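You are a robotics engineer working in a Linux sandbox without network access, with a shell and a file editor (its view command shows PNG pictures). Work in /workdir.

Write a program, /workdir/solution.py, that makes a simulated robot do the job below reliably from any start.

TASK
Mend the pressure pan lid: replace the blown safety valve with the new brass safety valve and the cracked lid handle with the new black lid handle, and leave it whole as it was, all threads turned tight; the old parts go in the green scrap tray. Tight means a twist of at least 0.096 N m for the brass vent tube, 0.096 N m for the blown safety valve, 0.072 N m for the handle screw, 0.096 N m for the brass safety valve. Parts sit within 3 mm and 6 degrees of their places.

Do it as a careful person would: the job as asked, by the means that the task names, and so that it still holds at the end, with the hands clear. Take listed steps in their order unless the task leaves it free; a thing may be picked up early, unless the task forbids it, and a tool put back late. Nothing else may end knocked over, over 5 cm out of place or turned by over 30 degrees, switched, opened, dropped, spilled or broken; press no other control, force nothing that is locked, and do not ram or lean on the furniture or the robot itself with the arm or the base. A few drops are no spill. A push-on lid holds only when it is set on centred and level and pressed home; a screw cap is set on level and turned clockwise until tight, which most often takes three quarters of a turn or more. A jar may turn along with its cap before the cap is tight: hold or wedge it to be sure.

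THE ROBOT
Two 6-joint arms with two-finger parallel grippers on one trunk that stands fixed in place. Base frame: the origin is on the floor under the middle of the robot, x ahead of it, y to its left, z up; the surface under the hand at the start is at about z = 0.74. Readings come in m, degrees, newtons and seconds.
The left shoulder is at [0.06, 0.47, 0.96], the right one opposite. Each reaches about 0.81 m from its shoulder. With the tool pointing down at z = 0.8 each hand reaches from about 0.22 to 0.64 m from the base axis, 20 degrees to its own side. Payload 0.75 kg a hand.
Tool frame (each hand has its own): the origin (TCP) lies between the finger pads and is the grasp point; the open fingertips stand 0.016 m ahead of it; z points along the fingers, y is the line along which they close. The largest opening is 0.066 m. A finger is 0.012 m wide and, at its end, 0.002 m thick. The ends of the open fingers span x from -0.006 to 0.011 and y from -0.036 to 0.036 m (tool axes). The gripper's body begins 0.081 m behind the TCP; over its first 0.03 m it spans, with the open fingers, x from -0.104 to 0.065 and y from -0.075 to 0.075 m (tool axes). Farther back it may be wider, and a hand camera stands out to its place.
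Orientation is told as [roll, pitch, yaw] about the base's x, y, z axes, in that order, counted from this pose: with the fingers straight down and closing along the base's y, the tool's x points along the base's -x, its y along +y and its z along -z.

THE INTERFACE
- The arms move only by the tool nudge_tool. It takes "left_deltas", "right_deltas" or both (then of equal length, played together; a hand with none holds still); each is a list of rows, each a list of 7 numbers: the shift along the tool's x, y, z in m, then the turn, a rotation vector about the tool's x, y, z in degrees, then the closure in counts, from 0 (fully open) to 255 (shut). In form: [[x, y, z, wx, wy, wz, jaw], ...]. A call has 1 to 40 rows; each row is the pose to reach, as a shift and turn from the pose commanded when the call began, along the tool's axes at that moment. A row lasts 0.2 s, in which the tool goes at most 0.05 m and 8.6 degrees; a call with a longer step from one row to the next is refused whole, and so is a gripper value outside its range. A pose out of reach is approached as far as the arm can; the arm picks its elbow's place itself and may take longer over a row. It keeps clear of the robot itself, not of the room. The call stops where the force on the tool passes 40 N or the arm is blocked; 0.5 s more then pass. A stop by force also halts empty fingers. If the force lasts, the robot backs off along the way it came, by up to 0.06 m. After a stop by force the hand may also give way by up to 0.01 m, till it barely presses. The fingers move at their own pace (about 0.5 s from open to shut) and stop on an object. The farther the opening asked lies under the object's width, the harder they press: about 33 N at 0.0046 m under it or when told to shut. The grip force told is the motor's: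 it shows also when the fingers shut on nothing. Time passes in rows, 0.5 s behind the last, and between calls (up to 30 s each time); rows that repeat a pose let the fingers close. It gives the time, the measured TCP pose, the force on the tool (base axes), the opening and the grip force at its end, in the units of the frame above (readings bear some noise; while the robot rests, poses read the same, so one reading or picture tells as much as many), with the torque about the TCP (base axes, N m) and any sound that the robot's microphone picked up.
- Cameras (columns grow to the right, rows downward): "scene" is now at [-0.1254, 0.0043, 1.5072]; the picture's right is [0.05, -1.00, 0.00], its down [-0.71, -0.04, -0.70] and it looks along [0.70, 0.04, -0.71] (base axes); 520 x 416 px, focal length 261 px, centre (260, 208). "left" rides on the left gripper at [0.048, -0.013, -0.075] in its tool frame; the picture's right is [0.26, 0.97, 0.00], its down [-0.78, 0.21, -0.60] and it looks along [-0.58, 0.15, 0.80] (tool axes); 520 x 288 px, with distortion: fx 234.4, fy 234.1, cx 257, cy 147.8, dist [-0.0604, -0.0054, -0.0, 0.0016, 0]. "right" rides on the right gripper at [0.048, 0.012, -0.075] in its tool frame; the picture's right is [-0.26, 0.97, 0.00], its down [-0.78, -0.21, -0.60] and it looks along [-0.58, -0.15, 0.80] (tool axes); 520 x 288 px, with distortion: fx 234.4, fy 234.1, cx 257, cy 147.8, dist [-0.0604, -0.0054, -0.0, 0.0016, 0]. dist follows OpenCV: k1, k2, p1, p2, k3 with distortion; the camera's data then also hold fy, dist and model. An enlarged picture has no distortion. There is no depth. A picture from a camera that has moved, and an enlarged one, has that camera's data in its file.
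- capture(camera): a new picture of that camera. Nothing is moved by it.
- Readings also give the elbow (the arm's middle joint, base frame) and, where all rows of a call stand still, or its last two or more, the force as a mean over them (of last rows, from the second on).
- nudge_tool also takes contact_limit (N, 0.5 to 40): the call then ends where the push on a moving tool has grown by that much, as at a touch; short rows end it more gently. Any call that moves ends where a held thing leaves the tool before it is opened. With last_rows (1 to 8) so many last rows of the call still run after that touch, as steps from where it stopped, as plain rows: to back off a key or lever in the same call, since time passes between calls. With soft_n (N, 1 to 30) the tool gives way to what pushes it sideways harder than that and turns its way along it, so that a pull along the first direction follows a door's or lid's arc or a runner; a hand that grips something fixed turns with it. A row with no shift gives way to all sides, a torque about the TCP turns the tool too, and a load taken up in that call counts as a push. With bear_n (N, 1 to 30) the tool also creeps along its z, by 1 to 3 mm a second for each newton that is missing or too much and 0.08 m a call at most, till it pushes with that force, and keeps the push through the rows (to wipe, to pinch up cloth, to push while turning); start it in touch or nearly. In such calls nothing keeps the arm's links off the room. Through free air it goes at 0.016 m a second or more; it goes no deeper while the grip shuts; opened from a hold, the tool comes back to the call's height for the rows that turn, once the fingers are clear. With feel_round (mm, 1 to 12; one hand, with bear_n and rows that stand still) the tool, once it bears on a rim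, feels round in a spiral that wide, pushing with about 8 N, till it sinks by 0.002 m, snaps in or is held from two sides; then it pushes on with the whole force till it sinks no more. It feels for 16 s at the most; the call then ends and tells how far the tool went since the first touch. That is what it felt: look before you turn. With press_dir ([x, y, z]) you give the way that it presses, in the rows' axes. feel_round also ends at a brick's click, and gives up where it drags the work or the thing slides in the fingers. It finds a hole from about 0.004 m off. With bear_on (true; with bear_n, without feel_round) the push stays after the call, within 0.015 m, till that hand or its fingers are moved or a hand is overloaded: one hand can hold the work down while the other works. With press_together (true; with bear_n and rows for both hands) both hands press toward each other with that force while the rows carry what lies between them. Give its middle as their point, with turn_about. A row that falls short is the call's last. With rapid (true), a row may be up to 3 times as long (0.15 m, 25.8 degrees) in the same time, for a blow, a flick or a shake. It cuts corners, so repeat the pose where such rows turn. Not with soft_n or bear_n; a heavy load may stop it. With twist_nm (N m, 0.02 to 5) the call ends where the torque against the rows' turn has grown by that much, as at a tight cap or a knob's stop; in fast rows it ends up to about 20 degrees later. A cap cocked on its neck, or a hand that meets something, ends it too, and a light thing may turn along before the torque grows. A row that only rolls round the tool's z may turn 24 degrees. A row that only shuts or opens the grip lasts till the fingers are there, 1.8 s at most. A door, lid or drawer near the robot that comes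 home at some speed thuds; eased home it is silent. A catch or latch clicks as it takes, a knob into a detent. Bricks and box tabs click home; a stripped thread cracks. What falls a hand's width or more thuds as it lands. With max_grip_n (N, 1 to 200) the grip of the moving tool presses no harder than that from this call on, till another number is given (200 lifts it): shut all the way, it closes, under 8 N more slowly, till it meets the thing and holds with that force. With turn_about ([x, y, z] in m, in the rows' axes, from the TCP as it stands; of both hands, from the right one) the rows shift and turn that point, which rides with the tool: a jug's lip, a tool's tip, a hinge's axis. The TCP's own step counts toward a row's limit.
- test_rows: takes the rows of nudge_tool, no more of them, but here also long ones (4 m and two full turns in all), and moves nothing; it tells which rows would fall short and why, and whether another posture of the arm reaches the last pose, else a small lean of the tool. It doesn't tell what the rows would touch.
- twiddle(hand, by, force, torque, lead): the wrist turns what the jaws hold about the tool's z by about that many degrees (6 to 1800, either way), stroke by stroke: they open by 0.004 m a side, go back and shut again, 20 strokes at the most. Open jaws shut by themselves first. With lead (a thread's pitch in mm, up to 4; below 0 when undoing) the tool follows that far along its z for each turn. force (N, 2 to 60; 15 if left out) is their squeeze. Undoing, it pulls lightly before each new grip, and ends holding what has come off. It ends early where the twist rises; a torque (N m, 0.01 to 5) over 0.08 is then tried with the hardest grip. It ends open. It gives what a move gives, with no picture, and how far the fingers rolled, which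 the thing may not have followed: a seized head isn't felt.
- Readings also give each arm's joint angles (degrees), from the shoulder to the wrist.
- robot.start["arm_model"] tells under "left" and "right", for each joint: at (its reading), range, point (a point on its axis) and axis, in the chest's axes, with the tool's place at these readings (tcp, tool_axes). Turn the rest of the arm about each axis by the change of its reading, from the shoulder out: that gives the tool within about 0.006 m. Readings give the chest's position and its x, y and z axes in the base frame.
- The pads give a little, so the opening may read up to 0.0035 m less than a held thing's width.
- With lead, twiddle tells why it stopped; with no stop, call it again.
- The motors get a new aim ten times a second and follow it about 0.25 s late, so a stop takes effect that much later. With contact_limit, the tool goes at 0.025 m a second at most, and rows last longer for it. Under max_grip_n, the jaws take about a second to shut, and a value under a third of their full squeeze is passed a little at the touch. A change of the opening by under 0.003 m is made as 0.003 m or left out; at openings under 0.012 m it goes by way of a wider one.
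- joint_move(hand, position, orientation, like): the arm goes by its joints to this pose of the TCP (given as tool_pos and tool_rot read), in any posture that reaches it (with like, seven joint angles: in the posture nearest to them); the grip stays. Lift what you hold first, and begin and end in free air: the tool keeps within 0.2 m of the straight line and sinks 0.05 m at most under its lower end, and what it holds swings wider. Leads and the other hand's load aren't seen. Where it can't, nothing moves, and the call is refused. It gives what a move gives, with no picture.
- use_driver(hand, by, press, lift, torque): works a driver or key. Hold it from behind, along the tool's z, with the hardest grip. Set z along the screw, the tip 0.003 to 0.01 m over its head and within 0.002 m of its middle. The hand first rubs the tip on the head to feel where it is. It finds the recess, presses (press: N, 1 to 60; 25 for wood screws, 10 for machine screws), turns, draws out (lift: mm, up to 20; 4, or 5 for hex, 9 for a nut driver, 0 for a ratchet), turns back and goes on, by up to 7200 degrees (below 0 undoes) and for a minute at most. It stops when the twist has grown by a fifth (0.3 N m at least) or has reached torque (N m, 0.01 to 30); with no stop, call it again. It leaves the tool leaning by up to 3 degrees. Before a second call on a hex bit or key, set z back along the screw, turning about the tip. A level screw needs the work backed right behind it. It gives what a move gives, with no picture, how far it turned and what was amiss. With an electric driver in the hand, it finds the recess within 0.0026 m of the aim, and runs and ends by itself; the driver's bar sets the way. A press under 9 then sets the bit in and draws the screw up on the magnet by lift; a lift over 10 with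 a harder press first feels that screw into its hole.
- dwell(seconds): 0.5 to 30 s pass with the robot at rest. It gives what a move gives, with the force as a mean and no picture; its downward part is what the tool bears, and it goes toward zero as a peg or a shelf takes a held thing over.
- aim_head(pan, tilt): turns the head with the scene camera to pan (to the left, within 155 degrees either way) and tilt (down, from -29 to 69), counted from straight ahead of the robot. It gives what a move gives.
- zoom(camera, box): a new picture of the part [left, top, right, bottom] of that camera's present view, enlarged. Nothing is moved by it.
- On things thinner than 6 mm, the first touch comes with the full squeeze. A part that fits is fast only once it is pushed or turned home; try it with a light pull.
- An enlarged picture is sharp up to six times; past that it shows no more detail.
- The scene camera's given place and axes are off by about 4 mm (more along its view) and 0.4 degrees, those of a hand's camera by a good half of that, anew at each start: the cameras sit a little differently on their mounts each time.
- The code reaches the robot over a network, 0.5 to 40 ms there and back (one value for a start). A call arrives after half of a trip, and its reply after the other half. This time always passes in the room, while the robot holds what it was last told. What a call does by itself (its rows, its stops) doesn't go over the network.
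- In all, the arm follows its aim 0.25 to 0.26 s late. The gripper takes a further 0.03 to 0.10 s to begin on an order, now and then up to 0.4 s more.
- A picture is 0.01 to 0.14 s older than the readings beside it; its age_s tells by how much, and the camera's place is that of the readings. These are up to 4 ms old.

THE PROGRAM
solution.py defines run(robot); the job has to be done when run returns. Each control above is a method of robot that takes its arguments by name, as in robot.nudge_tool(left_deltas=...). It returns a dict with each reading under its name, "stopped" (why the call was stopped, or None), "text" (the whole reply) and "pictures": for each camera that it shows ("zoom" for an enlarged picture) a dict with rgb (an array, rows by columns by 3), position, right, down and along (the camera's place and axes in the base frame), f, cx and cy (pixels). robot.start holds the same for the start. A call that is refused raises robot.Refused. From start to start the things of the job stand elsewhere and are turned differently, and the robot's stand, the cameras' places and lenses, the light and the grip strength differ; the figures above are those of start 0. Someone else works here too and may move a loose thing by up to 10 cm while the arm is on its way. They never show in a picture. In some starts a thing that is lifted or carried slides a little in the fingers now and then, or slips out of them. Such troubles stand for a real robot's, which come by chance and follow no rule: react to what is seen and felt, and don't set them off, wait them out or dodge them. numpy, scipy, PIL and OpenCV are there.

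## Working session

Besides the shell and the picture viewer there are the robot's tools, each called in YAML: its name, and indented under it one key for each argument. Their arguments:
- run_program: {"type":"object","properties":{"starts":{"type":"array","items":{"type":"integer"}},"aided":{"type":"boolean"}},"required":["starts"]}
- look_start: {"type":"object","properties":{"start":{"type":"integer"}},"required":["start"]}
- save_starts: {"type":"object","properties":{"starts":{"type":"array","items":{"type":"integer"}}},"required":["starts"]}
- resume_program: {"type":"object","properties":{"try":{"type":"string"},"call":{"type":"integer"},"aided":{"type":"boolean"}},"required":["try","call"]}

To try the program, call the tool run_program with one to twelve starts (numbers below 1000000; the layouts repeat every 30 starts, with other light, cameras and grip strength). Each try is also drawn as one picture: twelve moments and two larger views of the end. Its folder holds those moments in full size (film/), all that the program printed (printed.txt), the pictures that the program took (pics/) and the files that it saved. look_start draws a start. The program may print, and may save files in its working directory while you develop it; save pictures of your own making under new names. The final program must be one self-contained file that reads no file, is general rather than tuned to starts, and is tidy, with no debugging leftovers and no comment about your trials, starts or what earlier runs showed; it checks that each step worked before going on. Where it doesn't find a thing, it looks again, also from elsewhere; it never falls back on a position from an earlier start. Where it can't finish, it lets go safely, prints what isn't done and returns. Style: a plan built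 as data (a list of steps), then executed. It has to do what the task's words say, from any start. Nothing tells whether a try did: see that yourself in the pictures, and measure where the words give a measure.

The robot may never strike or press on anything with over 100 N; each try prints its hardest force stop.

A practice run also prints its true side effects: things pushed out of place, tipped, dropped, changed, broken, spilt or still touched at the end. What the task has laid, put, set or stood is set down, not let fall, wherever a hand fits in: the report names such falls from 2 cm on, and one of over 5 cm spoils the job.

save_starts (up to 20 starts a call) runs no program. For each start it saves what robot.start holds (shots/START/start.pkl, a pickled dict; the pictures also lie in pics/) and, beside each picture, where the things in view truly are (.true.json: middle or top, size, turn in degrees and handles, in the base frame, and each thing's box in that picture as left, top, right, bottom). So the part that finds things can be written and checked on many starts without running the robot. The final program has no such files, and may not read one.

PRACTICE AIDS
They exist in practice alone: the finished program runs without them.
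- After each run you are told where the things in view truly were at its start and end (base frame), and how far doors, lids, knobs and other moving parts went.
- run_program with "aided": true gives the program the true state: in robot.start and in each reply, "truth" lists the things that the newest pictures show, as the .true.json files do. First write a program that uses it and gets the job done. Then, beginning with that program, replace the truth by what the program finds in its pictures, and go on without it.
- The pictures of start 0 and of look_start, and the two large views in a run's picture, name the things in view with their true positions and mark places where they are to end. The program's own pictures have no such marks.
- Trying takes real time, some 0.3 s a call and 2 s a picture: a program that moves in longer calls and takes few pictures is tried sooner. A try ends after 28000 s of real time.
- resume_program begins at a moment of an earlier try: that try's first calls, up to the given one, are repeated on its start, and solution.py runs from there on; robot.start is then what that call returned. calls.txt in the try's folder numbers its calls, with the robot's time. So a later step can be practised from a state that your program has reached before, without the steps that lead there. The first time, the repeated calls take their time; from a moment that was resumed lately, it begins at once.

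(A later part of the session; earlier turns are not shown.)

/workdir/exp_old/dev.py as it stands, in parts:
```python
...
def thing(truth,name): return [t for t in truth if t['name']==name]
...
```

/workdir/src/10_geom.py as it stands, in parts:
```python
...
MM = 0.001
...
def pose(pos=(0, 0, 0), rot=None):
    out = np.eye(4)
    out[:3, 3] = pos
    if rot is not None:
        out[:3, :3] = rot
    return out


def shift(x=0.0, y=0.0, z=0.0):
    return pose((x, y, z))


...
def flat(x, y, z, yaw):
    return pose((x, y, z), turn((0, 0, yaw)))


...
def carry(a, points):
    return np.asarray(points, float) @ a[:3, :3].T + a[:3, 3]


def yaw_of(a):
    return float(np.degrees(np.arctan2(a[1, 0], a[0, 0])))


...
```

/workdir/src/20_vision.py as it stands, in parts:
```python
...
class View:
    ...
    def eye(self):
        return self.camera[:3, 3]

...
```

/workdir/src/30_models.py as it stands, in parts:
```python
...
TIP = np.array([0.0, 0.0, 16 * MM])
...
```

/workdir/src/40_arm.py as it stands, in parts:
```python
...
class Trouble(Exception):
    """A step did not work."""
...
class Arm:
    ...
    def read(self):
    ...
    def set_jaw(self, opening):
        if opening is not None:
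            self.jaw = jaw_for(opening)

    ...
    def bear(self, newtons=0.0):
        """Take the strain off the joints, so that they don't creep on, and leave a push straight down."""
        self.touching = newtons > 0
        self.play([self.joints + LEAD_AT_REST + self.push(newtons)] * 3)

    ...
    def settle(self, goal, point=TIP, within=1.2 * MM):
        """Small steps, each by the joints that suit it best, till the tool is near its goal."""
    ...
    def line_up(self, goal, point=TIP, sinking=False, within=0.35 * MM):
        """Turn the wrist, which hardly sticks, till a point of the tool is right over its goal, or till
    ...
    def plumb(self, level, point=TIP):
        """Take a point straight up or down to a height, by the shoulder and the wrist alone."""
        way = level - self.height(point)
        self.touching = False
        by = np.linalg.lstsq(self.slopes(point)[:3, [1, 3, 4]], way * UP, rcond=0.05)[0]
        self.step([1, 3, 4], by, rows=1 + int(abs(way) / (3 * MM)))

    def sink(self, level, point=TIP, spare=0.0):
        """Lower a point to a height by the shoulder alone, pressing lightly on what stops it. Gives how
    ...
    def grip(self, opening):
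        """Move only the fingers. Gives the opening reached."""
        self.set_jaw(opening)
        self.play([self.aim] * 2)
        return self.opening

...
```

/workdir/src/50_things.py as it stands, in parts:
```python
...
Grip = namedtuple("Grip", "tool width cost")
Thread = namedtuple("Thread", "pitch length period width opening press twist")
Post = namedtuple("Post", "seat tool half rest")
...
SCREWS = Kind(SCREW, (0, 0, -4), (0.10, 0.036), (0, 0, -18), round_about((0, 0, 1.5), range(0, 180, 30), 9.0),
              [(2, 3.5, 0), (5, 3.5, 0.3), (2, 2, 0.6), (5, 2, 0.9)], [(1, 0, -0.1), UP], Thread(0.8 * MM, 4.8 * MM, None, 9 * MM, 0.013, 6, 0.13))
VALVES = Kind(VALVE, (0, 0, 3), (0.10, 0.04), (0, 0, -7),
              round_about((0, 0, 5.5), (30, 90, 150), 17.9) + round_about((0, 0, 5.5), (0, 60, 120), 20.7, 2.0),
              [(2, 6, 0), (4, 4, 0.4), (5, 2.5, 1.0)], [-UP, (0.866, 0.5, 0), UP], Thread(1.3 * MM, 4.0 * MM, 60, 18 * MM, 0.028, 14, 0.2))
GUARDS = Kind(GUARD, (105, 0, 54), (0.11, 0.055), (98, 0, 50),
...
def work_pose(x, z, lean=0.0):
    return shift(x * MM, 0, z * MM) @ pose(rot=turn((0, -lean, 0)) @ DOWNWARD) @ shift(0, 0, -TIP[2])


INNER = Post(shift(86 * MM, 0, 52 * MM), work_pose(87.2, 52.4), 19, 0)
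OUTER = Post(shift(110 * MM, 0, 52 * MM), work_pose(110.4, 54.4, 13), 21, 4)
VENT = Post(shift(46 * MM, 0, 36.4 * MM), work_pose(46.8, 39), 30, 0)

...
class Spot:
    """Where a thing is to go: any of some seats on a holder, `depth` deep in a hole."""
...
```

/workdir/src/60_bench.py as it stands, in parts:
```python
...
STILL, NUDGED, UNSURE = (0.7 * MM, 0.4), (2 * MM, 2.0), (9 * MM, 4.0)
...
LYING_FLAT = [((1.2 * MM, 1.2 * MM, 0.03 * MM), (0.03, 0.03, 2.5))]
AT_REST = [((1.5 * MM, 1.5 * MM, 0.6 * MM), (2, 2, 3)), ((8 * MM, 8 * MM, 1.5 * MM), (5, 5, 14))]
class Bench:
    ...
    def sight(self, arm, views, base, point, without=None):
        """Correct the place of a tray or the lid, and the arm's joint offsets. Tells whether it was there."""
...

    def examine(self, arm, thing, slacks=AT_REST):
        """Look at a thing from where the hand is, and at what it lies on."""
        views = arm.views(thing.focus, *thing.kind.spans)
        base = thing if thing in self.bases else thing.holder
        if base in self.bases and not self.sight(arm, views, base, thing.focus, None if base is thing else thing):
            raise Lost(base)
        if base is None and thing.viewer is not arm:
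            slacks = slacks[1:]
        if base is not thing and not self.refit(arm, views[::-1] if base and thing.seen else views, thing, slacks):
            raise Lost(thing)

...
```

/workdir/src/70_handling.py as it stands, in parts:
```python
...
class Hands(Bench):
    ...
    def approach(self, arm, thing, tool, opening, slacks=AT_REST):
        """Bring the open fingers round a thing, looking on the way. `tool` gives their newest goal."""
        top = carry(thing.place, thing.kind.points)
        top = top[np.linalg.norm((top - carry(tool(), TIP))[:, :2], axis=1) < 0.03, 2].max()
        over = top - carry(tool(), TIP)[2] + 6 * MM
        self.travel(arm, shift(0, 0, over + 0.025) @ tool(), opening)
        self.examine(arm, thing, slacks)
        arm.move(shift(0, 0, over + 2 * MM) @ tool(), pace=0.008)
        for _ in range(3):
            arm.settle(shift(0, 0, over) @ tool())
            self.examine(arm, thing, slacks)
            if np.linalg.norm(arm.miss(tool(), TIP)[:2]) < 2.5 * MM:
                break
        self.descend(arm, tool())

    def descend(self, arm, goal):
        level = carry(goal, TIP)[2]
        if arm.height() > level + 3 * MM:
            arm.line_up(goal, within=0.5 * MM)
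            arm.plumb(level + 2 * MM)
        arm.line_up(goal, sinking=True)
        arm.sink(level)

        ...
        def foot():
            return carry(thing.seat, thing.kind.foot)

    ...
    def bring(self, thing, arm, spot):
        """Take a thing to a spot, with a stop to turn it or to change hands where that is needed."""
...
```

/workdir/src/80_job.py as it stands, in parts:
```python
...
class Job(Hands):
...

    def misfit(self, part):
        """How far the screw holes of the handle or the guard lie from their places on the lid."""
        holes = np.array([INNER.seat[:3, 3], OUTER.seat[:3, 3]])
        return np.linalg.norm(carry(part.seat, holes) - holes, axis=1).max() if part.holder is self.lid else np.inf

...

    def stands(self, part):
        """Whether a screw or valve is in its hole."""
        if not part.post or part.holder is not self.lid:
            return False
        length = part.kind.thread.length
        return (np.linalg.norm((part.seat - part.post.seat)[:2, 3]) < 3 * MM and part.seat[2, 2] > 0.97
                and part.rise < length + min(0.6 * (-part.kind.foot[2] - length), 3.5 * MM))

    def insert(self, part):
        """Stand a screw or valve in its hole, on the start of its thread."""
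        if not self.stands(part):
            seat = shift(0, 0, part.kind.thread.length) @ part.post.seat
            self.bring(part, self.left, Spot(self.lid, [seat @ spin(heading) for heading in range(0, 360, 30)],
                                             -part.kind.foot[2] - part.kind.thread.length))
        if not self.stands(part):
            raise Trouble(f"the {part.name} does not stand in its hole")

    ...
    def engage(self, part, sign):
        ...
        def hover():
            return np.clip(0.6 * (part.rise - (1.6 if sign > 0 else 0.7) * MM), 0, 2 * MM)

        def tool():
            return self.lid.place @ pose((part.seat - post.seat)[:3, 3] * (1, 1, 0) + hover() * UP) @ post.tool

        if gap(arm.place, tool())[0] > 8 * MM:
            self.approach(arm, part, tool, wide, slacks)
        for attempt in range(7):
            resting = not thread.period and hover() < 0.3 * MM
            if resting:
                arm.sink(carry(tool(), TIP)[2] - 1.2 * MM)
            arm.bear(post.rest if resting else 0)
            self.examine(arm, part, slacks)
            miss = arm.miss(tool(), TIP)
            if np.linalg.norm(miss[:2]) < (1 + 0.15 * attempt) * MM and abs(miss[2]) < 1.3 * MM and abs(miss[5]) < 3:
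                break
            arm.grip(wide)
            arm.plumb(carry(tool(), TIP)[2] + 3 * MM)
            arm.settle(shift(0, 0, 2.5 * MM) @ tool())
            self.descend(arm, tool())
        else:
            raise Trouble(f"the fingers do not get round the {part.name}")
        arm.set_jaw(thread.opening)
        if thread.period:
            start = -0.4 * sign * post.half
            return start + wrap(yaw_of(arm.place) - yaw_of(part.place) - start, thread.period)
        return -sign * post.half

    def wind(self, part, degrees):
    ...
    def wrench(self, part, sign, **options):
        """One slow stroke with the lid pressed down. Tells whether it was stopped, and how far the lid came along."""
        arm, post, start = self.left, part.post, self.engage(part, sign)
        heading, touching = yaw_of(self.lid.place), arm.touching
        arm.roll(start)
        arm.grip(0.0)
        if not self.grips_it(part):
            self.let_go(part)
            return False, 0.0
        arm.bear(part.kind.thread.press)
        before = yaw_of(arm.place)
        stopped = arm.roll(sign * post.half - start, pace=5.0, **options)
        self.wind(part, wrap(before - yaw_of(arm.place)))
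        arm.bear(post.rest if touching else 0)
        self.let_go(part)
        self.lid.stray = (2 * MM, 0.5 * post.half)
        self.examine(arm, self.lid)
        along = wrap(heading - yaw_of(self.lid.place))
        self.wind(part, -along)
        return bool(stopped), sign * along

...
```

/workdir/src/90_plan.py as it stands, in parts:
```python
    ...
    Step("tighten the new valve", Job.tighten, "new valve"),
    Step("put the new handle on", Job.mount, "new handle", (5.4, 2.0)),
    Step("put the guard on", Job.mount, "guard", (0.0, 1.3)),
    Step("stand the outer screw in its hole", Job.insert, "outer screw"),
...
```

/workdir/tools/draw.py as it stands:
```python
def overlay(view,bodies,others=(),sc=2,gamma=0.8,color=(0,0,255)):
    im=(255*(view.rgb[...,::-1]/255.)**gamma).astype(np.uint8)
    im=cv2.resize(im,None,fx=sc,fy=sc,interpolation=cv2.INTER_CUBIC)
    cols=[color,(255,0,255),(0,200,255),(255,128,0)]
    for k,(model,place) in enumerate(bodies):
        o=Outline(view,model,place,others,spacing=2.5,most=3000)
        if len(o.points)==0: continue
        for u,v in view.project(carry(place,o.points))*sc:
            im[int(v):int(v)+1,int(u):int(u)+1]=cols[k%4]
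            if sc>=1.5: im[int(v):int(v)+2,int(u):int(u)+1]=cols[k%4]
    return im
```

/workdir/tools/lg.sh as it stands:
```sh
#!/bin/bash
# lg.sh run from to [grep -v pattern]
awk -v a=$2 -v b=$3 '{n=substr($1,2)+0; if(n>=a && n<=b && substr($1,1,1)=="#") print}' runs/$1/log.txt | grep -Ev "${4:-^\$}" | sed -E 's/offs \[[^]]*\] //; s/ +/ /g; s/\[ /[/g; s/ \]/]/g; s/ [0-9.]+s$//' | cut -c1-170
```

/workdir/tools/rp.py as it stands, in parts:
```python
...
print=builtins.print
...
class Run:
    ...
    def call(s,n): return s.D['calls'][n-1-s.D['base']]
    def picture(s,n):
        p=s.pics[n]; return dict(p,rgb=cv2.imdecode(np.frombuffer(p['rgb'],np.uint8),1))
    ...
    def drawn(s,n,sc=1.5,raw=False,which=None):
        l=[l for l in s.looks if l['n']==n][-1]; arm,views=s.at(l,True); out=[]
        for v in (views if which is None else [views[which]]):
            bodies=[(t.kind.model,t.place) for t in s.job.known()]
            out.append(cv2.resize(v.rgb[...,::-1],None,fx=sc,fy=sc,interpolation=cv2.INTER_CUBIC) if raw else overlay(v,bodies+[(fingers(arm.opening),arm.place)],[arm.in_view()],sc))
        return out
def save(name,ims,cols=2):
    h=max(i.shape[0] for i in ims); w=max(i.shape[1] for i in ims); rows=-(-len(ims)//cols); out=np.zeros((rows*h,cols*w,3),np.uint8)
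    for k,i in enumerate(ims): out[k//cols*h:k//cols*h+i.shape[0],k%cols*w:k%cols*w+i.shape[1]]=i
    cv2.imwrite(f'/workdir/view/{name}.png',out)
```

View /workdir/runs/027_start5/film.png

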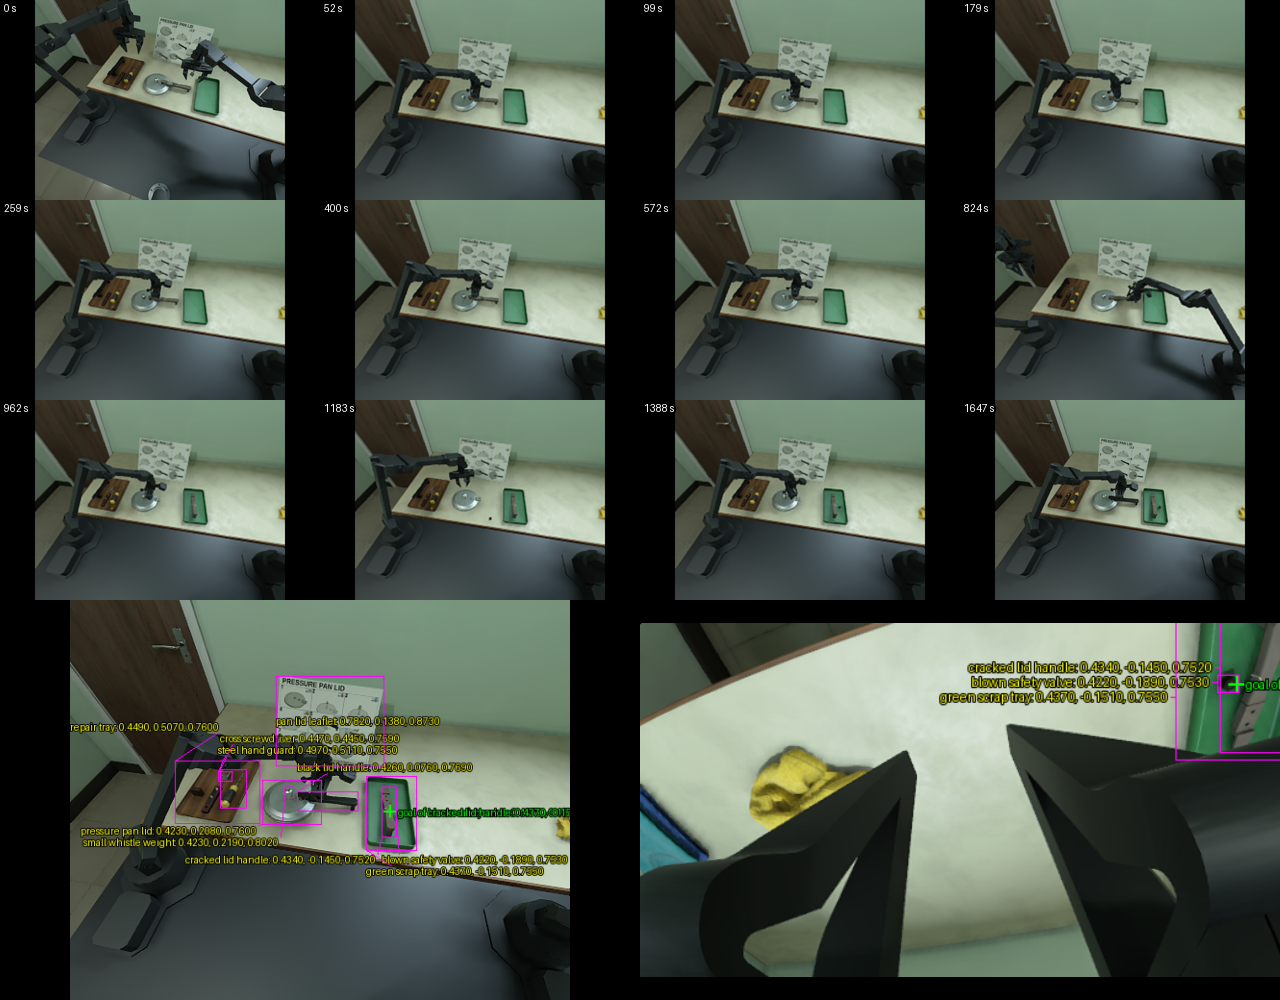

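```bash
cd /workdir && tools/lg.sh 027_start5 611 693 'refit|bear|grip' | cut -c1-130 | head -36; echo ...;  tools/lg.sh 027_start5 818 1040 'settle|plumb|travel|bear|grip|sight l repair' | cut -c1-150
```

```text
#611 sight l lid 0.73 n534 w0 [-0.3 -0.2 0.4 0. -0. 0.2] at 420 216 y-87.8 TRUE 423 210 760 y-86 t0
#613 plumb off 0.1 F [5.4 -4. -3.]
#615 settle 2 [1.2 -0.5 -0.9 -0.2 -0.1 -0.]
#621 line_up 6 [-0.2 0.2 -4.4 -0.2 0.2 -0.1]
#622 plumb off -0.5 F [-2.2 0.3 2.1]
#629 line_up 7 [-0.9 0.4 -2.3 -0.2 0.3 0.3]
#631 sink 2 left 0.1 xyz [423. 168.2 779.4] F [-3.6 2.7 1.4]
#634 sight l lid 0.74 n542 w0 [-0.2 -0.1 -0.1 -0. -0. 0.] at 420 216 y-87.8 TRUE 423 210 760 y-86 t0
#636 plumb off -2.4 F [3.5 -2.1 -5.3]
#637 settle 1 [-0.9 0.9 0.3 -0.1 0.4 0.2]
#644 line_up 7 [0.4 1. -2.3 -0.1 0.2 0.3]
#645 sink 1 left -0.7 xyz [419.3 169.7 778.5] F [-4.7 4.3 1.3]
#648 sight l lid 0.69 n591 w0 [0.3 0.2 0.1 0. -0. 0.1] at 420 216 y-87.8 TRUE 423 210 760 y-86 t0
#650 plumb off -0.2 F [4.1 -3.4 -5.]
#652 settle 2 [0.7 0.5 -0.9 0.3 0.4 0.2]
#654 line_up 2 [-0.1 -0.2 -3.5 0.3 0.5 -0.1]
#655 plumb off 0.1 F [-0.5 0.7 2.8]
#662 line_up 7 [-1.6 -0.1 -2.2 0.5 1. -0.2]
#664 sink 2 left 0.3 xyz [423.2 169.5 779.5] F [-2.3 0.2 2.6]
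#667 sight l lid 0.72 n577 w0 [-0.4 -0.2 -0.3 -0. -0. -0.1] at 420 216 y-87.8 TRUE 423 210 760 y-86 t0
#669 plumb off -0.4 F [5.2 -4.6 -5.]
#670 settle 1 [0.1 0.4 -0.3 0.5 0.4 -0.]
#677 line_up 7 [-1. -0.2 -3.3 0.4 0.6 0.2]
#678 sink 1 left -2.7 xyz [419.4 172.1 776.4] F [-4.9 4. 2.1]
#681 sight l lid 0.69 n596 w0 [0.3 -0. 0.2 0. -0. 0.1] at 420 216 y-87.8 TRUE 423 210 760 y-86 t0
#683 plumb off -1.5 F [5.1 -4.2 -5.6]
#685 settle 2 [-0. -1. 0.1 0.1 0.2 -0.5]
#688 line_up 3 [-1.1 0.8 -2.8 0.7 0.4 0.]
#690 sink 2 left -0.3 xyz [421.7 168.3 778.9] F [0. 0.2 2.]
#693 sight l lid 0.73 n549 w0 [-0. 0.1 -0. 0. -0. 0.] at 420 216 y-87.8 TRUE 423 210 760 y-86 t0
#693 engage 85 rise 0.5 wound 1077 tip [1.5 0.5 38.6]
...
#818 sight r scrap tray 0.62 n350 w0 [2.2 1.6 -0.2 0.3 0.1 -1.] at 436 -147 y2.8 TRUE 437 -151 755 y-87 t0
#818 refit r blown valve 0.90 n377 w0 moved [-1.8 -0.9 0.5 -2.8 -0.5 0.1] on scrap tray [-20.7 -40.3 11.5] y45 t2 TRUE 422 -189 753 y49 t0
#818 STEP 10 stand the new valve in its hole t 1241.7 real 1872
#823 refit l new valve 0.81 n349 w1 moved [-7.6 0.1 -1.3 1.2 3.7 -0.2] on None [301.3 425.5 750.4] y-101 t2 TRUE 302 429 753 y-99 t0
#823 TAKE left new valve cost 1.6 lean 10 open 32 tip [-1.7 3. 1.] q [7. 17. 136. 4. 36. 19.]
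#826 refit l new valve 0.78 n366 w0 moved [0.3 0.2 -0.3 1.2 -0.4 0.3] on None [301.6 425.8 750.] y-100 t2 TRUE 302 429 753 y-99 t0
#829 refit l new valve 0.84 n336 w0 moved [-0.1 0.2 0.3 -0.7 0.2 0.1] on None [301.5 426. 750.4] y-100 t2 TRUE 302 429 753 y-99 t0
#832 line_up 3 [-0.2 0. -17.7 -0.3 0.2 0.]
#835 line_up 2 [-1.2 -0.1 -1. -0.5 0.3 -0.2]
#836 sink 1 left -0.7 xyz [304.9 427.2 750.6] F [0.5 -0.5 3.9]
#839 refit l new valve 0.82 n189 w0 moved [0.6 0.3 -0.9 0.4 0.6 0.9] on left [3.5 0.2 15.6] y-59 t3 TRUE 301 429 778 y-101 t0
#839 PUT left new valve lid [46. 0. 40.4] -60 cost 0.4 lean 7 open 32 q [40. 41. 79. -2. 66. 11.]
#844 sight l lid 0.53 n860 w0 [1.6 2.9 -0.2 -0. -0.2 0.6] at 424 213 y-87.1 TRUE 428 207 760 y-85 t0
#845 refit l new valve 0.86 n188 w0 moved [0. 0.1 -0.1 0.2 -1. 0.1] on left [3.5 0.2 15.5] y-59 t0 TRUE 430 134 818 y-146 t3
#850 sight l lid 0.48 n586 w0 [-0. -0.3 -0.1 -0.1 0. 0.3] at 424 213 y-86.9 TRUE 428 207 760 y-85 t0
#850 refit l new valve 0.93 n282 w0 moved [0.2 -0.1 -0.6 -0.5 -1.4 -0.2] on left [3.7 0.2 14.9] y-59 t1 TRUE 431 173 790 y-145 t2
#852 line_up 2 [-1.4 1.1 -4.8 0.4 2. -0.1]
#854 sink 2 left -0.0 xyz [425.6 167.1 773.6] F [-2.1 3.6 2.8]
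#854 sink 0 left -0.0 xyz [425.6 167.1 773.6] F [-2.1 3.6 2.8]
#859 sight l lid 0.52 n579 w0 [0.2 -1.1 0. -0.1 -0. 0.] at 423 213 y-86.9 TRUE 427 207 760 y-85 t0
#859 refit l new valve 0.91 n374 w0 moved [0. 0.3 0.2 -1.6 0.2 0.7] on lid [46. 0.1 40.6] y-59 t0 TRUE 430 173 782 y-145 t0
#859 STEP 11 screw the new valve in t 1292.0 real 1926
#864 sight l lid 0.78 n569 w0 [0.1 -0.1 0. -0. 0. 0.3] at 423 213 y-86.7 TRUE 427 207 760 y-85 t0
#864 refit l new valve 0.85 n374 w0 moved [0.1 -0.1 0.2 0.5 0.5 -0.5] on lid [46. 0. 40.8] y-59 t0 TRUE 430 173 782 y-145 t0
#868 sight l lid 0.74 n580 w0 [0.1 0.2 -0. 0. 0. 0.] at 423 213 y-86.7 TRUE 427 207 760 y-85 t0
#868 refit l new valve 0.84 n376 w0 moved [-0. -0. -0. 0.1 -0.1 -0.1] on lid [46. 0. 40.8] y-59 t0 TRUE 430 173 782 y-145 t0
#868 line_up 0 [0.4 0.1 -18.3 0. 0. -0.1]
#869 line_up 0 [-0.5 0.6 -3. -0.1 -0.1 0.1]
#870 sink 1 left -1.3 xyz [425.5 166.4 779.6] F [-5.7 4.8 1.4]
#873 sight l lid 0.73 n638 w0 [-0. 0.2 0.2 0. -0. -0.] at 423 213 y-86.7 TRUE 427 207 760 y-85 t0
#873 refit l new valve 0.78 n377 w0 moved [0.2 0.1 -0.6 -0.6 3.8 -0.2] on lid [46. 0. 40.2] y-60 t4 TRUE 430 173 782 y-145 t0
#873 engage 14 rise 3.8 wound 0 tip [0.2 -0.6 39.2]
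#874 strokes 4 -0 30.0 xyz [425.2 165.2 780.1] F [0.1 0.5 -0.3] op 16.9 T 0.04 real 1949
#875 strokes 4 -60 0 xyz [425. 165.2 780.4] F [-4.2 4.7 0.1] op 16.9 T 0.02 real 1959
#877 roll -30.4 {} q -47.6 T -0.045 op 27.9
#880 sight l lid 0.70 n522 w0 [1.1 -0.6 -0.1 0. -0. -0.5] at 423 212 y-87.2 TRUE 427 206 760 y-86 t0
#880 refit l new valve 0.81 n376 w0 moved [0.1 0. 0.4 -0. 0.7 2.7] on lid [46.1 0. 39.] y-147 t0 TRUE 429 171 781 y127 t0
#880 engage 3 rise 2.6 wound 450 tip [0.8 -0.2 40.3]
#881 strokes 4 -32 30.0 xyz [424.8 165.8 779.9] F [3.5 -3. -0.3] op 16.9 T 0.02 real 1974
#882 strokes 4 -60 0 xyz [424.7 166.1 780.3] F [0.7 -0.7 0.5] op 16.9 T 0.05 real 1984
#884 roll -29.6 {} q -48.4 T 0.017 op 27.9
#887 sight l lid 0.74 n541 w0 [0.1 -0.7 0. 0. -0. -0.8] at 423 212 y-88.0 TRUE 426 206 760 y-87 t0
#887 refit l new valve 0.79 n378 w0 moved [0.2 0.1 0. -1. 3.3 2.8] on lid [46. 0. 37.3] y93 t3 TRUE 428 171 779 y7 t0
#887 engage 3 rise 0.9 wound 932 tip [0.1 0.4 40.2]
#888 strokes 1 -33 30.0 xyz [425.3 165.2 780.4] F [1.2 -0.5 0.7] op 16.7 T 0.07 real 1991
#890 roll -29.0 {} q -49.3 T -0.054 op 27.7
#890 STEP 12 tighten the new valve t 1362.4 real 1993
#893 sight l lid 0.72 n556 w0 [-0.3 0.8 0. 0. -0. 0.1] at 424 212 y-87.9 TRUE 427 206 760 y-86 t0
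#893 refit l new valve 0.78 n368 w0 moved [0.2 0.1 0. -1.1 3.2 0.4] on lid [46. 0.1 37.1] y30 t3 TRUE 429 172 779 y-55 t0
#893 engage 3 rise 0.7 wound 994 tip [0.9 -0.9 40.2]
#894 roll -31.4 {} q -18.6 T -0.003 op 27.7
#897 roll 61.4 {'twist_nm': 0.2} q -78.9 T 0.058 op 16.7
#900 roll -29.7 {} q -48.8 T -0.017 op 27.7
#902 sight l lid 0.70 n817 w0 [0.3 -1.4 -0.4 -0. 0. -0.3] at 423 212 y-88.2 TRUE 427 206 760 y-87 t0
#902 wrench False along 0.3 wound 1055
#905 sight l lid 0.73 n529 w0 [-0.1 0.1 0.3 0. -0. 0.1] at 423 212 y-88.0 TRUE 427 206 760 y-87 t0
#905 refit l new valve 0.79 n365 w0 moved [0.2 0.1 0.1 -1.2 3.1 -0.1] on lid [46. 0. 37.] y-29 t3 TRUE 429 171 779 y-116 t0
#910 line_up 3 [-1.4 0.9 -3.7 0. -0.2 -0.]
#912 sink 2 left 1.0 xyz [424.8 164.1 780.2] F [-0.9 0.9 0.3]
#915 sight l lid 0.72 n533 w0 [0.3 -0. 0.1 0. -0. -0.] at 423 212 y-88.0 TRUE 427 206 760 y-87 t0
#915 refit l new valve 0.79 n362 w0 moved [-0. 0. -0.1 -0.1 0.5 0.] on lid [46. 0. 36.9] y-29 t3 TRUE 429 171 779 y-116 t0
#915 engage 13 rise 0.5 wound 1055 tip [1.5 -0.8 39.7]
#916 roll -30.1 {} q -19.0 T 0.044 op 27.7
#919 STOPPED stopped in row 8 (left hand): the torque grew by the amount asked; the commanded pose is now the measured one
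#919 roll 60.1 {'twist_nm': 0.2} q -50.8 T -0.035 op 16.9
#922 roll -1.5 {} q -49.7 T -0.078 op 27.9
#924 sight l lid 0.71 n814 w0 [0.9 -1.4 -0.6 -0. 0. -0.4] at 422 211 y-88.4 TRUE 426 205 760 y-87 t0
#924 wrench True along 0.4 wound 1086
#927 sight l lid 0.73 n540 w0 [-0.2 0. 0.2 0. -0. 0.1] at 422 211 y-88.4 TRUE 426 205 760 y-87 t0
#927 refit l new valve 0.84 n358 w0 moved [0.1 0.1 0.3 0.3 0.4 1.5] on lid [46. 0.1 37.1] y-59 t0 TRUE 427 170 779 y-146 t0
#927 engage 3 rise 0.7 wound 1086 tip [1. -0.4 40.3]
#928 roll 0.3 {} q -49.4 T 0.079 op 27.9
#931 STOPPED stopped in row 3 (left hand): the torque grew by the amount asked; the commanded pose is now the measured one
#931 roll 29.7 {'twist_nm': 0.2} q -51.1 T 0.007 op 16.9
#934 roll -1.2 {} q -49.8 T 0.016 op 27.9
#936 sight l lid 0.70 n816 w0 [0.1 0. -0.3 -0. 0. -0.2] at 423 211 y-88.5 TRUE 426 205 760 y-87 t0
#936 wrench True along 0.2 wound 1088
#938 STEP 13 put the new handle on t 1410.6 real 2050
#942 refit l new handle 0.77 n478 w0 moved [0.1 -0.8 -0.5 -0.7 -0.3 -0.1] on repair tray [-144. 64.8 2.9] y0 t0 TRUE 450 572 773 y-2 t0
#942 TAKE left new handle cost 0.0 lean 1 open 44 tip [115. 0. 38.5] q [-15. 22. 115. -2. 43. -20.]
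#945 refit l new handle 0.86 n403 w0 moved [0.1 -0. -0.1 -0.4 0.2 0.1] on repair tray [-144.1 64.2 3.1] y0 t1 TRUE 450 572 773 y-2 t0
#949 refit l new handle 0.83 n430 w0 moved [0.1 -0.1 0.4 -0.9 0. 0.] on repair tray [-144. 63.2 3.6] y0 t2 TRUE 450 572 773 y-2 t0
#950 line_up 1 [0.2 -0.1 -16.5 -1.1 0.4 0.1]
#958 line_up 7 [-0.7 0.3 -1.9 -1. 0.1 0.2]
#960 sink 2 left 0.5 xyz [423. 567.9 782.9] F [-1.8 -0.2 2.]
#963 refit l new handle 0.83 n209 w0 moved [0.1 -0. -0.4 0.4 -0.4 -0.2] on left [114.8 -1.4 55.2] y179 t2 TRUE 450 572 797 y-1 t1
#963 PUT left new handle lid [0. 0. 0.] 0 cost 0.5 lean 1 open 45 q [47. 45. 73. -4. 62. -43.]
#966 sight l lid 0.64 n509 w0 [-0. 1.1 0.4 0.1 -0.1 0.1] at 423 211 y-88.5 TRUE 426 205 760 y-87 t0
#967 refit l new handle 0.85 n216 w0 moved [0. 0.3 0.7 -0.2 0.9 -0.4] on left [115.6 -1.8 54.] y179 t2 TRUE 464 79 800 y-87 t3
#971 sight l lid 0.74 n245 w0 [0.8 -1.3 0.4 -0. 0. 0.1] at 422 211 y-88.4 TRUE 426 205 760 y-87 t0
#971 refit l new handle 0.85 n456 w0 moved [0.1 -0. -0.2 -0.2 -0. -0.] on left [115.7 -1.7 53.9] y179 t0 TRUE 432 75 780 y-87 t2
#974 sight l lid 0.77 n233 w0 [0.1 0.1 0.3 0. 0. -0.1] at 422 211 y-88.4 TRUE 426 205 760 y-87 t0
#974 refit l new handle 0.84 n454 w0 moved [0. 0. 0. -0. 0.1 -0.] on left [115.8 -1.7 53.7] y179 t0 TRUE 432 72 779 y-87 t2
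#975 line_up 1 [-0.5 0.6 -2.4 0.5 0. -0.2]
#976 sink 1 left 0.2 xyz [425.4 112.4 778.5] F [0.2 0.4 1.2]
#977 sink 0 left -0.9 xyz [424.8 112.5 775.2] F [-4.1 3.7 1.3]
#982 sight l lid 0.83 n202 w0 [-0.3 -0.1 0.1 0. 0. 0.2] at 422 211 y-88.2 TRUE 426 205 760 y-87 t0
#982 refit l new handle 0.79 n428 w0 moved [-0.3 0.1 -2.3 -2.1 1. -0.9] on lid [-0.9 0. -0.9] y0 t2 TRUE 431 73 769 y-88 t0
#982 >>> Setback in 'put the new handle on': the new handle does not sit in its place
#985 STEP 13 put the new handle on t 1464.5 real 2112
#985 TAKE left new handle cost 0.2 lean 2 open 44 tip [115. 0. 38.5] q [46. 47. 69. -2. 66. -45.]
#989 sight l lid 0.81 n206 w0 [-0. 0.5 -0.1 0. -0. -0.2] at 423 211 y-88.4 TRUE 426 205 760 y-87 t0
#989 refit l new handle 0.89 n404 w0 moved [0.4 -0.4 -0.5 1.2 0.5 0.2] on lid [-0.9 0.2 -0.5] y0 t1 TRUE 431 73 769 y-88 t0
#994 sight l lid 0.76 n216 w0 [0.2 -0.4 0.3 -0. 0. 0.1] at 422 211 y-88.2 TRUE 426 205 760 y-87 t0
#994 refit l new handle 0.87 n433 w0 moved [-0.2 0.5 -0.2 0.7 -0.7 -0.3] on lid [-0.5 1.8 -2.2] y0 t0 TRUE 431 73 769 y-88 t0
#996 line_up 2 [-0.4 -0.2 -16.9 -0.7 -0.3 0.]
#998 line_up 1 [-1.1 0.5 -3.2 -0.6 -0.1 -0.1]
#1000 sink 2 left 0.6 xyz [426. 96. 776.2] F [-0.4 0.9 1.3]
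#1003 follows False [0.68, 0.06]
#1005 refit l new handle 0.76 n218 w0 moved [0.2 0.3 -0.2 0.7 0. 0.2] on left [114.9 1. 56.3] y-179 t1 TRUE 428 74 787 y-88 t1
#1005 PUT left new handle lid [0. 0. 0.] 0 cost 0.0 lean 1 open 45 q [47. 45. 71. -4. 63. -42.]
#1009 sight l lid 0.66 n483 w0 [-1.3 0.4 -0.6 0.1 0.1 -0.4] at 423 212 y-88.6 TRUE 425 205 760 y-87 t0
#1010 refit l new handle 0.79 n214 w0 moved [-0.1 0.1 0.1 0.2 -0.5 0.2] on left [114.4 1.2 57.4] y-179 t0 TRUE 464 74 809 y-87 t1
#1018 sight l lid 0.67 n259 w0 [0.6 -1.1 0.1 -0. 0. 0.2] at 422 212 y-88.3 TRUE 425 205 760 y-87 t0
#1018 refit l new handle 0.82 n503 w0 moved [0.2 -0.1 -0.4 0.8 0.3 -0.2] on left [114.9 0.2 56.4] y-179 t0 TRUE 431 76 779 y-87 t2
#1023 sight l lid 0.71 n238 w0 [0.1 -0. 0.3 0. 0. -0.] at 422 212 y-88.3 TRUE 425 205 760 y-87 t0
#1023 refit l new handle 0.82 n502 w0 moved [0. -0. -0. 0.1 -0. 0.] on left [114.9 0.1 56.5] y-179 t0 TRUE 432 73 779 y-87 t2
#1030 line_up 7 [0. 0.2 -1. 0.3 -0.3 0.]
#1031 sink 1 left -0.8 xyz [423.9 115. 777.6] F [-3. 3.6 2.2]
#1033 sink 1 left -1.7 xyz [424.1 115.3 774.5] F [-3.8 4.7 2.6]
#1038 sight l lid 0.78 n212 w0 [-0.6 -0.1 0.1 0. 0. 0.4] at 421 212 y-88.0 TRUE 424 206 760 y-88 t0
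#1038 refit l new handle 0.85 n507 w0 moved [-1.1 -0.6 -2.4 1. -0.3 -0.5] on lid [-1.1 1.3 -2.3] y0 t0 TRUE 430 75 769 y-87 t0
#1038 >>> Setback in 'put the new handle on': the new handle does not sit in its place
```

```bash
cd /workdir && cat > /tmp/t1.py <<'E'
import sys; sys.path.insert(0,'/workdir/tools')
from rp import *
R=Run('027_start5'); ims=R.drawn(1038,1.4)+R.drawn(1023,1.4)
save('a',ims)
E
python3 /tmp/t1.py
```

```text
(no output)
```

View /workdir/view/a.png

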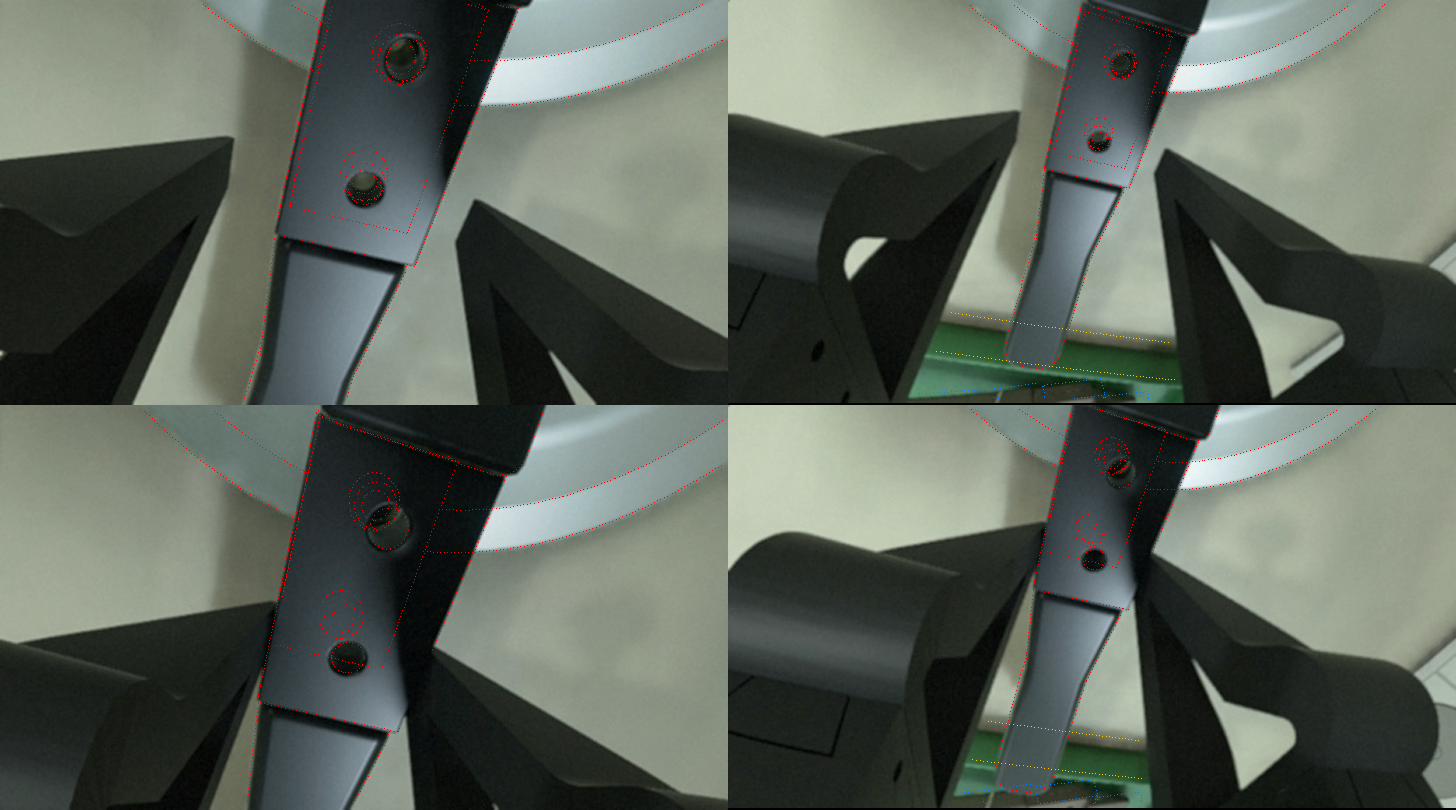

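```bash
cd /workdir && cat > /tmp/t1.py <<'E'
import sys; sys.path.insert(0,'/workdir/tools')
from rp import *
ims=[]
for r in ('023_start9','024_start0','024_start1','024_start2','024_start7','024_start11'):
    R=Run(r); ids=[n for n,p in R.pics.items() if p['cam']=='scene']
    ims.append(R.picture(ids[1])['rgb'][...,::-1])
print(ids,[ (R.call(n)['control'],round(R.pics[n]['f'])) for n in ids])
save('a',ims,3)
E
python3 /tmp/t1.py; cat tools/layouts.py
```

```text
[15, 16, 17, 18, 19, 20, 21, 22, 23, 24, 25, 26, 27] [('capture', 238), ('capture', 238), ('zoom', 1104), ('capture', 238), ('zoom', 1199), ('capture', 238), ('zoom', 1122), ('zoom', 1428), ('zoom', 1427), ('zoom', 1427), ('zoom', 1428), ('zoom', 1427), ('zoom', 1427)]
import json,glob
def layout(n):
    n%=30; T={}
    for f in glob.glob(f'/workdir/shots/{n}/pics/*.true.json'):
        for t in json.load(open(f))['things']: T[t['name']]=t
    for f in glob.glob(f'/workdir/runs/004_start{n}/printed.txt'):
        for line in open(f):
            if line.startswith("[{'name': 'brass"): T['brass safety valve']=eval(line)[0]
    h=T['black lid handle']; yaw=wrap(h['yaw'],180)
    R=flat(*h['centre'][:2],0.744,yaw)@shift(0,-0.065,0)
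    w=T['small whistle weight']; l=T['pressure pan lid']; s=T['green scrap tray']
    return dict(tray=R,lid=flat(*w['centre'][:2],0.74,l['yaw']),scrap=flat(*s['centre'][:2],0.744,wrap(s['yaw']+90,180)),valve=T.get('brass safety valve'),T=T)
```

View /workdir/view/a.png

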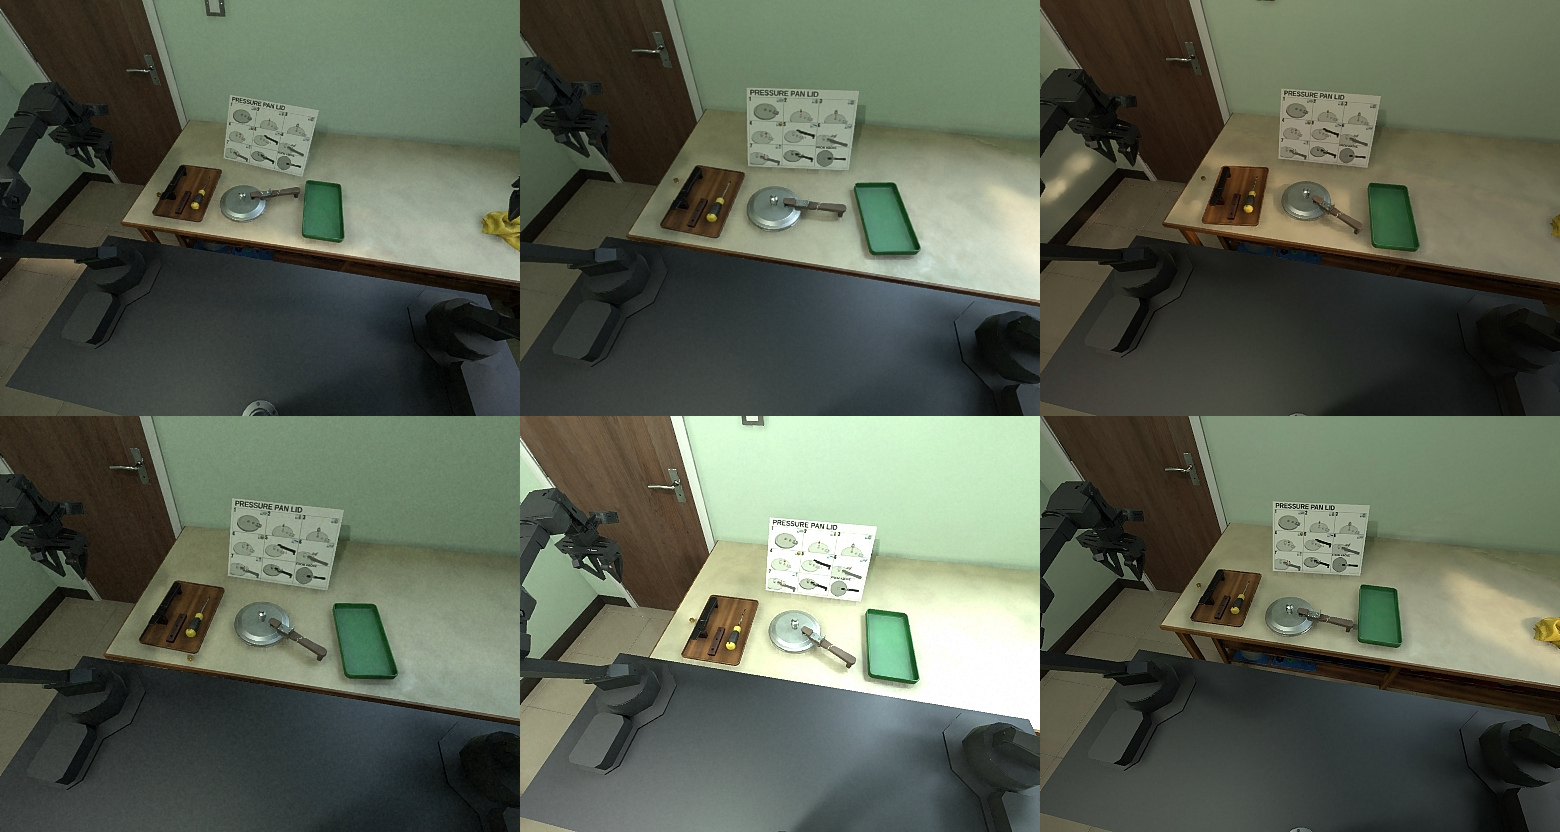

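```bash
cd /workdir && python3 - <<'E'
def sub(f,a,b):
    s=open(f).read(); assert s.count(a)==1,(f,a,s.count(a)); open(f,'w').write(s.replace(a,b))
J='src/80_job.py'
s=open(J).read(); i=s.index('        for attempt in range(7):'); j=s.index('        arm.set_jaw(thread.opening)')
s=s[:i]+'''        for attempt in range(7):
            resting = not thread.period and hover() < 0.3 * MM
            if resting:
                arm.sink(carry(tool(), TIP)[2] - 1.2 * MM)
                arm.bear(post.rest)
            self.examine(arm, part, slacks)
            miss = arm.miss(tool(), TIP)
            aside, high = np.linalg.norm(miss[:2]), abs(miss[2]) > thread.leeway + 0.3 * MM
            if aside < thread.leeway * (1 + 0.15 * attempt) and not high and abs(miss[5]) < 3:
                break
            if aside > 3 * MM or high and resting:
                arm.grip(wide)
                arm.plumb(carry(tool(), TIP)[2] + 4 * MM)
                arm.settle(shift(0, 0, 3 * MM) @ tool())
                self.descend(arm, tool())
            elif high:
                arm.plumb(carry(tool(), TIP)[2])
            arm.line_up(tool(), within=0.5 * thread.leeway)
        else:
            raise Trouble(f"the fingers do not get round the {part.name}")
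'''+s[j:]
i=s.index('    def misfit('); j=s.index('    def stands(')
s=s[:i]+'''    def misfit(self, part, seat):
        """How far the screw holes of the handle or the guard lie from where they are at a seat on the lid."""
        holes = [INNER.seat[:3, 3], OUTER.seat[:3, 3]]
        off = carry(part.seat, holes) - carry(seat, holes)
        return np.linalg.norm(off[:, :2], axis=1).max() if part.holder is self.lid and off[:, 2].max() < 2.6 * MM else np.inf

    def mount(self, part, under, depth, within):
        """Put the handle on the lid's studs, or the guard on the handle."""
        def seat():
            return self.things[under].seat if under else np.eye(4)

        if self.misfit(part, seat()) > within * MM:
            self.bring(part, self.left, Spot(self.lid, [seat()], depth * MM))
        if self.misfit(part, seat()) < 4 * MM:
            middle = carry(part.seat, part.kind.foot)
            part.seat = flat(*middle[:2], part.kind.foot[2], yaw_of(part.seat)) @ pose(-part.kind.foot) if under else seat()
            self.lid.stray = NUDGED
            self.examine(self.left, self.lid, part.focus)
            self.examine(self.left, part, slacks=LYING_FLAT)
        if self.misfit(part, seat()) > within * MM:
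            raise Trouble(f"the {part.name} does not sit in its place")

'''+s[j:]
s=s.replace('self.examine(arm, part, slacks)','self.examine(arm, part, slacks=slacks)')
s=s.replace('''            seat = shift(0, 0, part.kind.thread.length) @ part.post.seat
''','''            covers = [self.things[name] for name in ("guard", "new handle") if part.kind is SCREWS]
            hole = np.mean([carry(seat, part.post.seat[:3, 3]) for seat in [cover.seat for cover in covers] or [np.eye(4)]], 0)
            seat = shift(*hole[:2], part.post.seat[2, 3] + part.kind.thread.length)
''')
s=s.replace('''        self.lid.stray = (2 * MM, 0.5 * post.half)
        self.examine(arm, self.lid)''','''        self.lid.stray = (2 * MM, 0.5 * post.half)
        self.examine(arm, self.lid, part.focus)''')
open(J,'w').write(s)
T='src/50_things.py'
sub(T,'"pitch length period width opening press twist"','"pitch length period width opening leeway press twist"')
sub(T,'9 * MM, 0.013, 6, 0.13','9 * MM, 0.013, 1.0 * MM, 6, 0.13'); sub(T,'18 * MM, 0.028, 14, 0.2','18 * MM, 0.028, 1.6 * MM, 14, 0.2')
sub(T,'work_pose(46.8, 39)','work_pose(47, 39.3)')
B='src/60_bench.py'
sub(B,'''    def examine(self, arm, thing, slacks=AT_REST):
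        """Look at a thing from where the hand is, and at what it lies on."""
        views = arm.views(thing.focus, *thing.kind.spans)
        base = thing if thing in self.bases else thing.holder
        if base in self.bases and not self.sight(arm, views, base, thing.focus, None if base is thing else thing):''','''    def examine(self, arm, thing, point=None, slacks=AT_REST):
        """Look at a thing from where the hand is, and at what it lies on."""
        point = thing.focus if point is None else point
        views = arm.views(point, *thing.kind.spans)
        base = thing if thing in self.bases else thing.holder
        if base in self.bases and not self.sight(arm, views, base, point, None if base is thing else thing):''')
H='src/70_handling.py'
s=open(H).read(); s=s.replace('self.examine(arm, thing, slacks)','self.examine(arm, thing, slacks=slacks)'); open(H,'w').write(s)
P='src/90_plan.py'
sub(P,'"new handle", (5.4, 2.0))','"new handle", (None, 5.4, 2.5))'); sub(P,'"guard", (0.0, 1.3))','"guard", ("new handle", 0.0, 1.3))')
E
python3 tools/mock.py -v 3 8 2>&1 | grep -A12 -E "^stand the new|^put the blown valve in" | grep -vE "^(undo|screw|tighten|put the|slide)" | cut -c1-170 | head -50
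```

```text
Setback in 'stand the new valve in its hole': no hand finds a way to take the new valve there
Setback in 'stand the new valve in its hole': no hand finds a way to take the new valve there
Setback in 'stand the new valve in its hole': no hand finds a way to take the new valve there
Setback in 'stand the new valve in its hole': no hand finds a way to take the new valve there
Setback in 'stand the new valve in its hole': no hand finds a way to take the new valve there
Setback in 'stand the new valve in its hole': no hand finds a way to take the new valve there
stand the new valve in its hole sim 669 calls 334 pics 164 cpu 18.7
FAILED stand the new valve in its hole
 sim 669 cpu 28
8 find the things sim 14 calls 4 pics 2 cpu 0.2
drag [0. 0.] 0 pull the lid within reach sim 18 calls 5 pics 4 cpu 0.1
   take left inner screw cost 0.6 lean 0 open 23 tip [ 0. -2. -2.] q [ 41.  40.  79.  -0.  62. -12.]
   put left inner screw repair tray [-70.4   0.   22. ] 30 cost 0.1 lean 0 open 23 q [ -5.  19. 127.  -0.  34. -59.]
stand the inner screw in the rack sim 346 calls 153 pics 74 cpu 0.8
   take left outer screw cost 1.8 lean 7 open 23 tip [ 0.    4.7  -1.14] q [ 40.  38.  82.   5.  54. 148.]
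   put left outer screw repair tray [-30.3   0.   22. ] 0 cost 0.3 lean 7 open 23 q [-10.  24. 118.  12.  39.  77.]
stand the outer screw in the rack sim 394 calls 180 pics 88 cpu 1.4
--
   take left new valve cost 7.0 lean 24 open 27 tip [ 0.   -5.58  5.9 ] q [ 11.  44.  85. -10.  73. -20.]
   put left new valve None [560. 350. 752.] -74 cost 1.7 lean 22 open 35 q [ 18.  39.  95. -26.  29.  56.]
   take left new valve cost 0.4 lean 0 open 32 tip [ 2.   -3.46  9.5 ] q [14. 48. 74. -0. 58. -0.]
   put left new valve None [560. 350. 752.] -74 cost 0.0 lean 0 open 32 q [14. 48. 74. -0. 58. -0.]
   take left new valve cost 0.4 lean 0 open 32 tip [ 2.   -3.46  9.5 ] q [14. 48. 74. -0. 58. -0.]
   put left new valve None [560. 350. 752.] -74 cost 0.0 lean 0 open 32 q [14. 48. 74. -0. 58. -0.]
   take left new valve cost 0.4 lean 0 open 32 tip [ 2.   -3.46  9.5 ] q [14. 48. 74. -0. 58. -0.]
   put left new valve None [560. 350. 752.] -74 cost 0.0 lean 0 open 32 q [14. 48. 74. -0. 58. -0.]
   take left new valve cost 0.4 lean 0 open 32 tip [ 2.   -3.46  9.5 ] q [14. 48. 74. -0. 58. -0.]
   put left new valve None [560. 350. 752.] -74 cost 0.0 lean 0 open 32 q [14. 48. 74. -0. 58. -0.]
Setback in 'stand the new valve in its hole': the new valve could not be turned the right way up
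   take left new valve cost 0.4 lean 0 open 32 tip [ 2.   -3.46  9.5 ] q [14. 48. 74. -0. 58. -0.]
--
stand the new valve in its hole sim 1434 calls 903 pics 407 cpu 202.5
FAILED stand the new valve in its hole
 sim 1434 cpu 263
```

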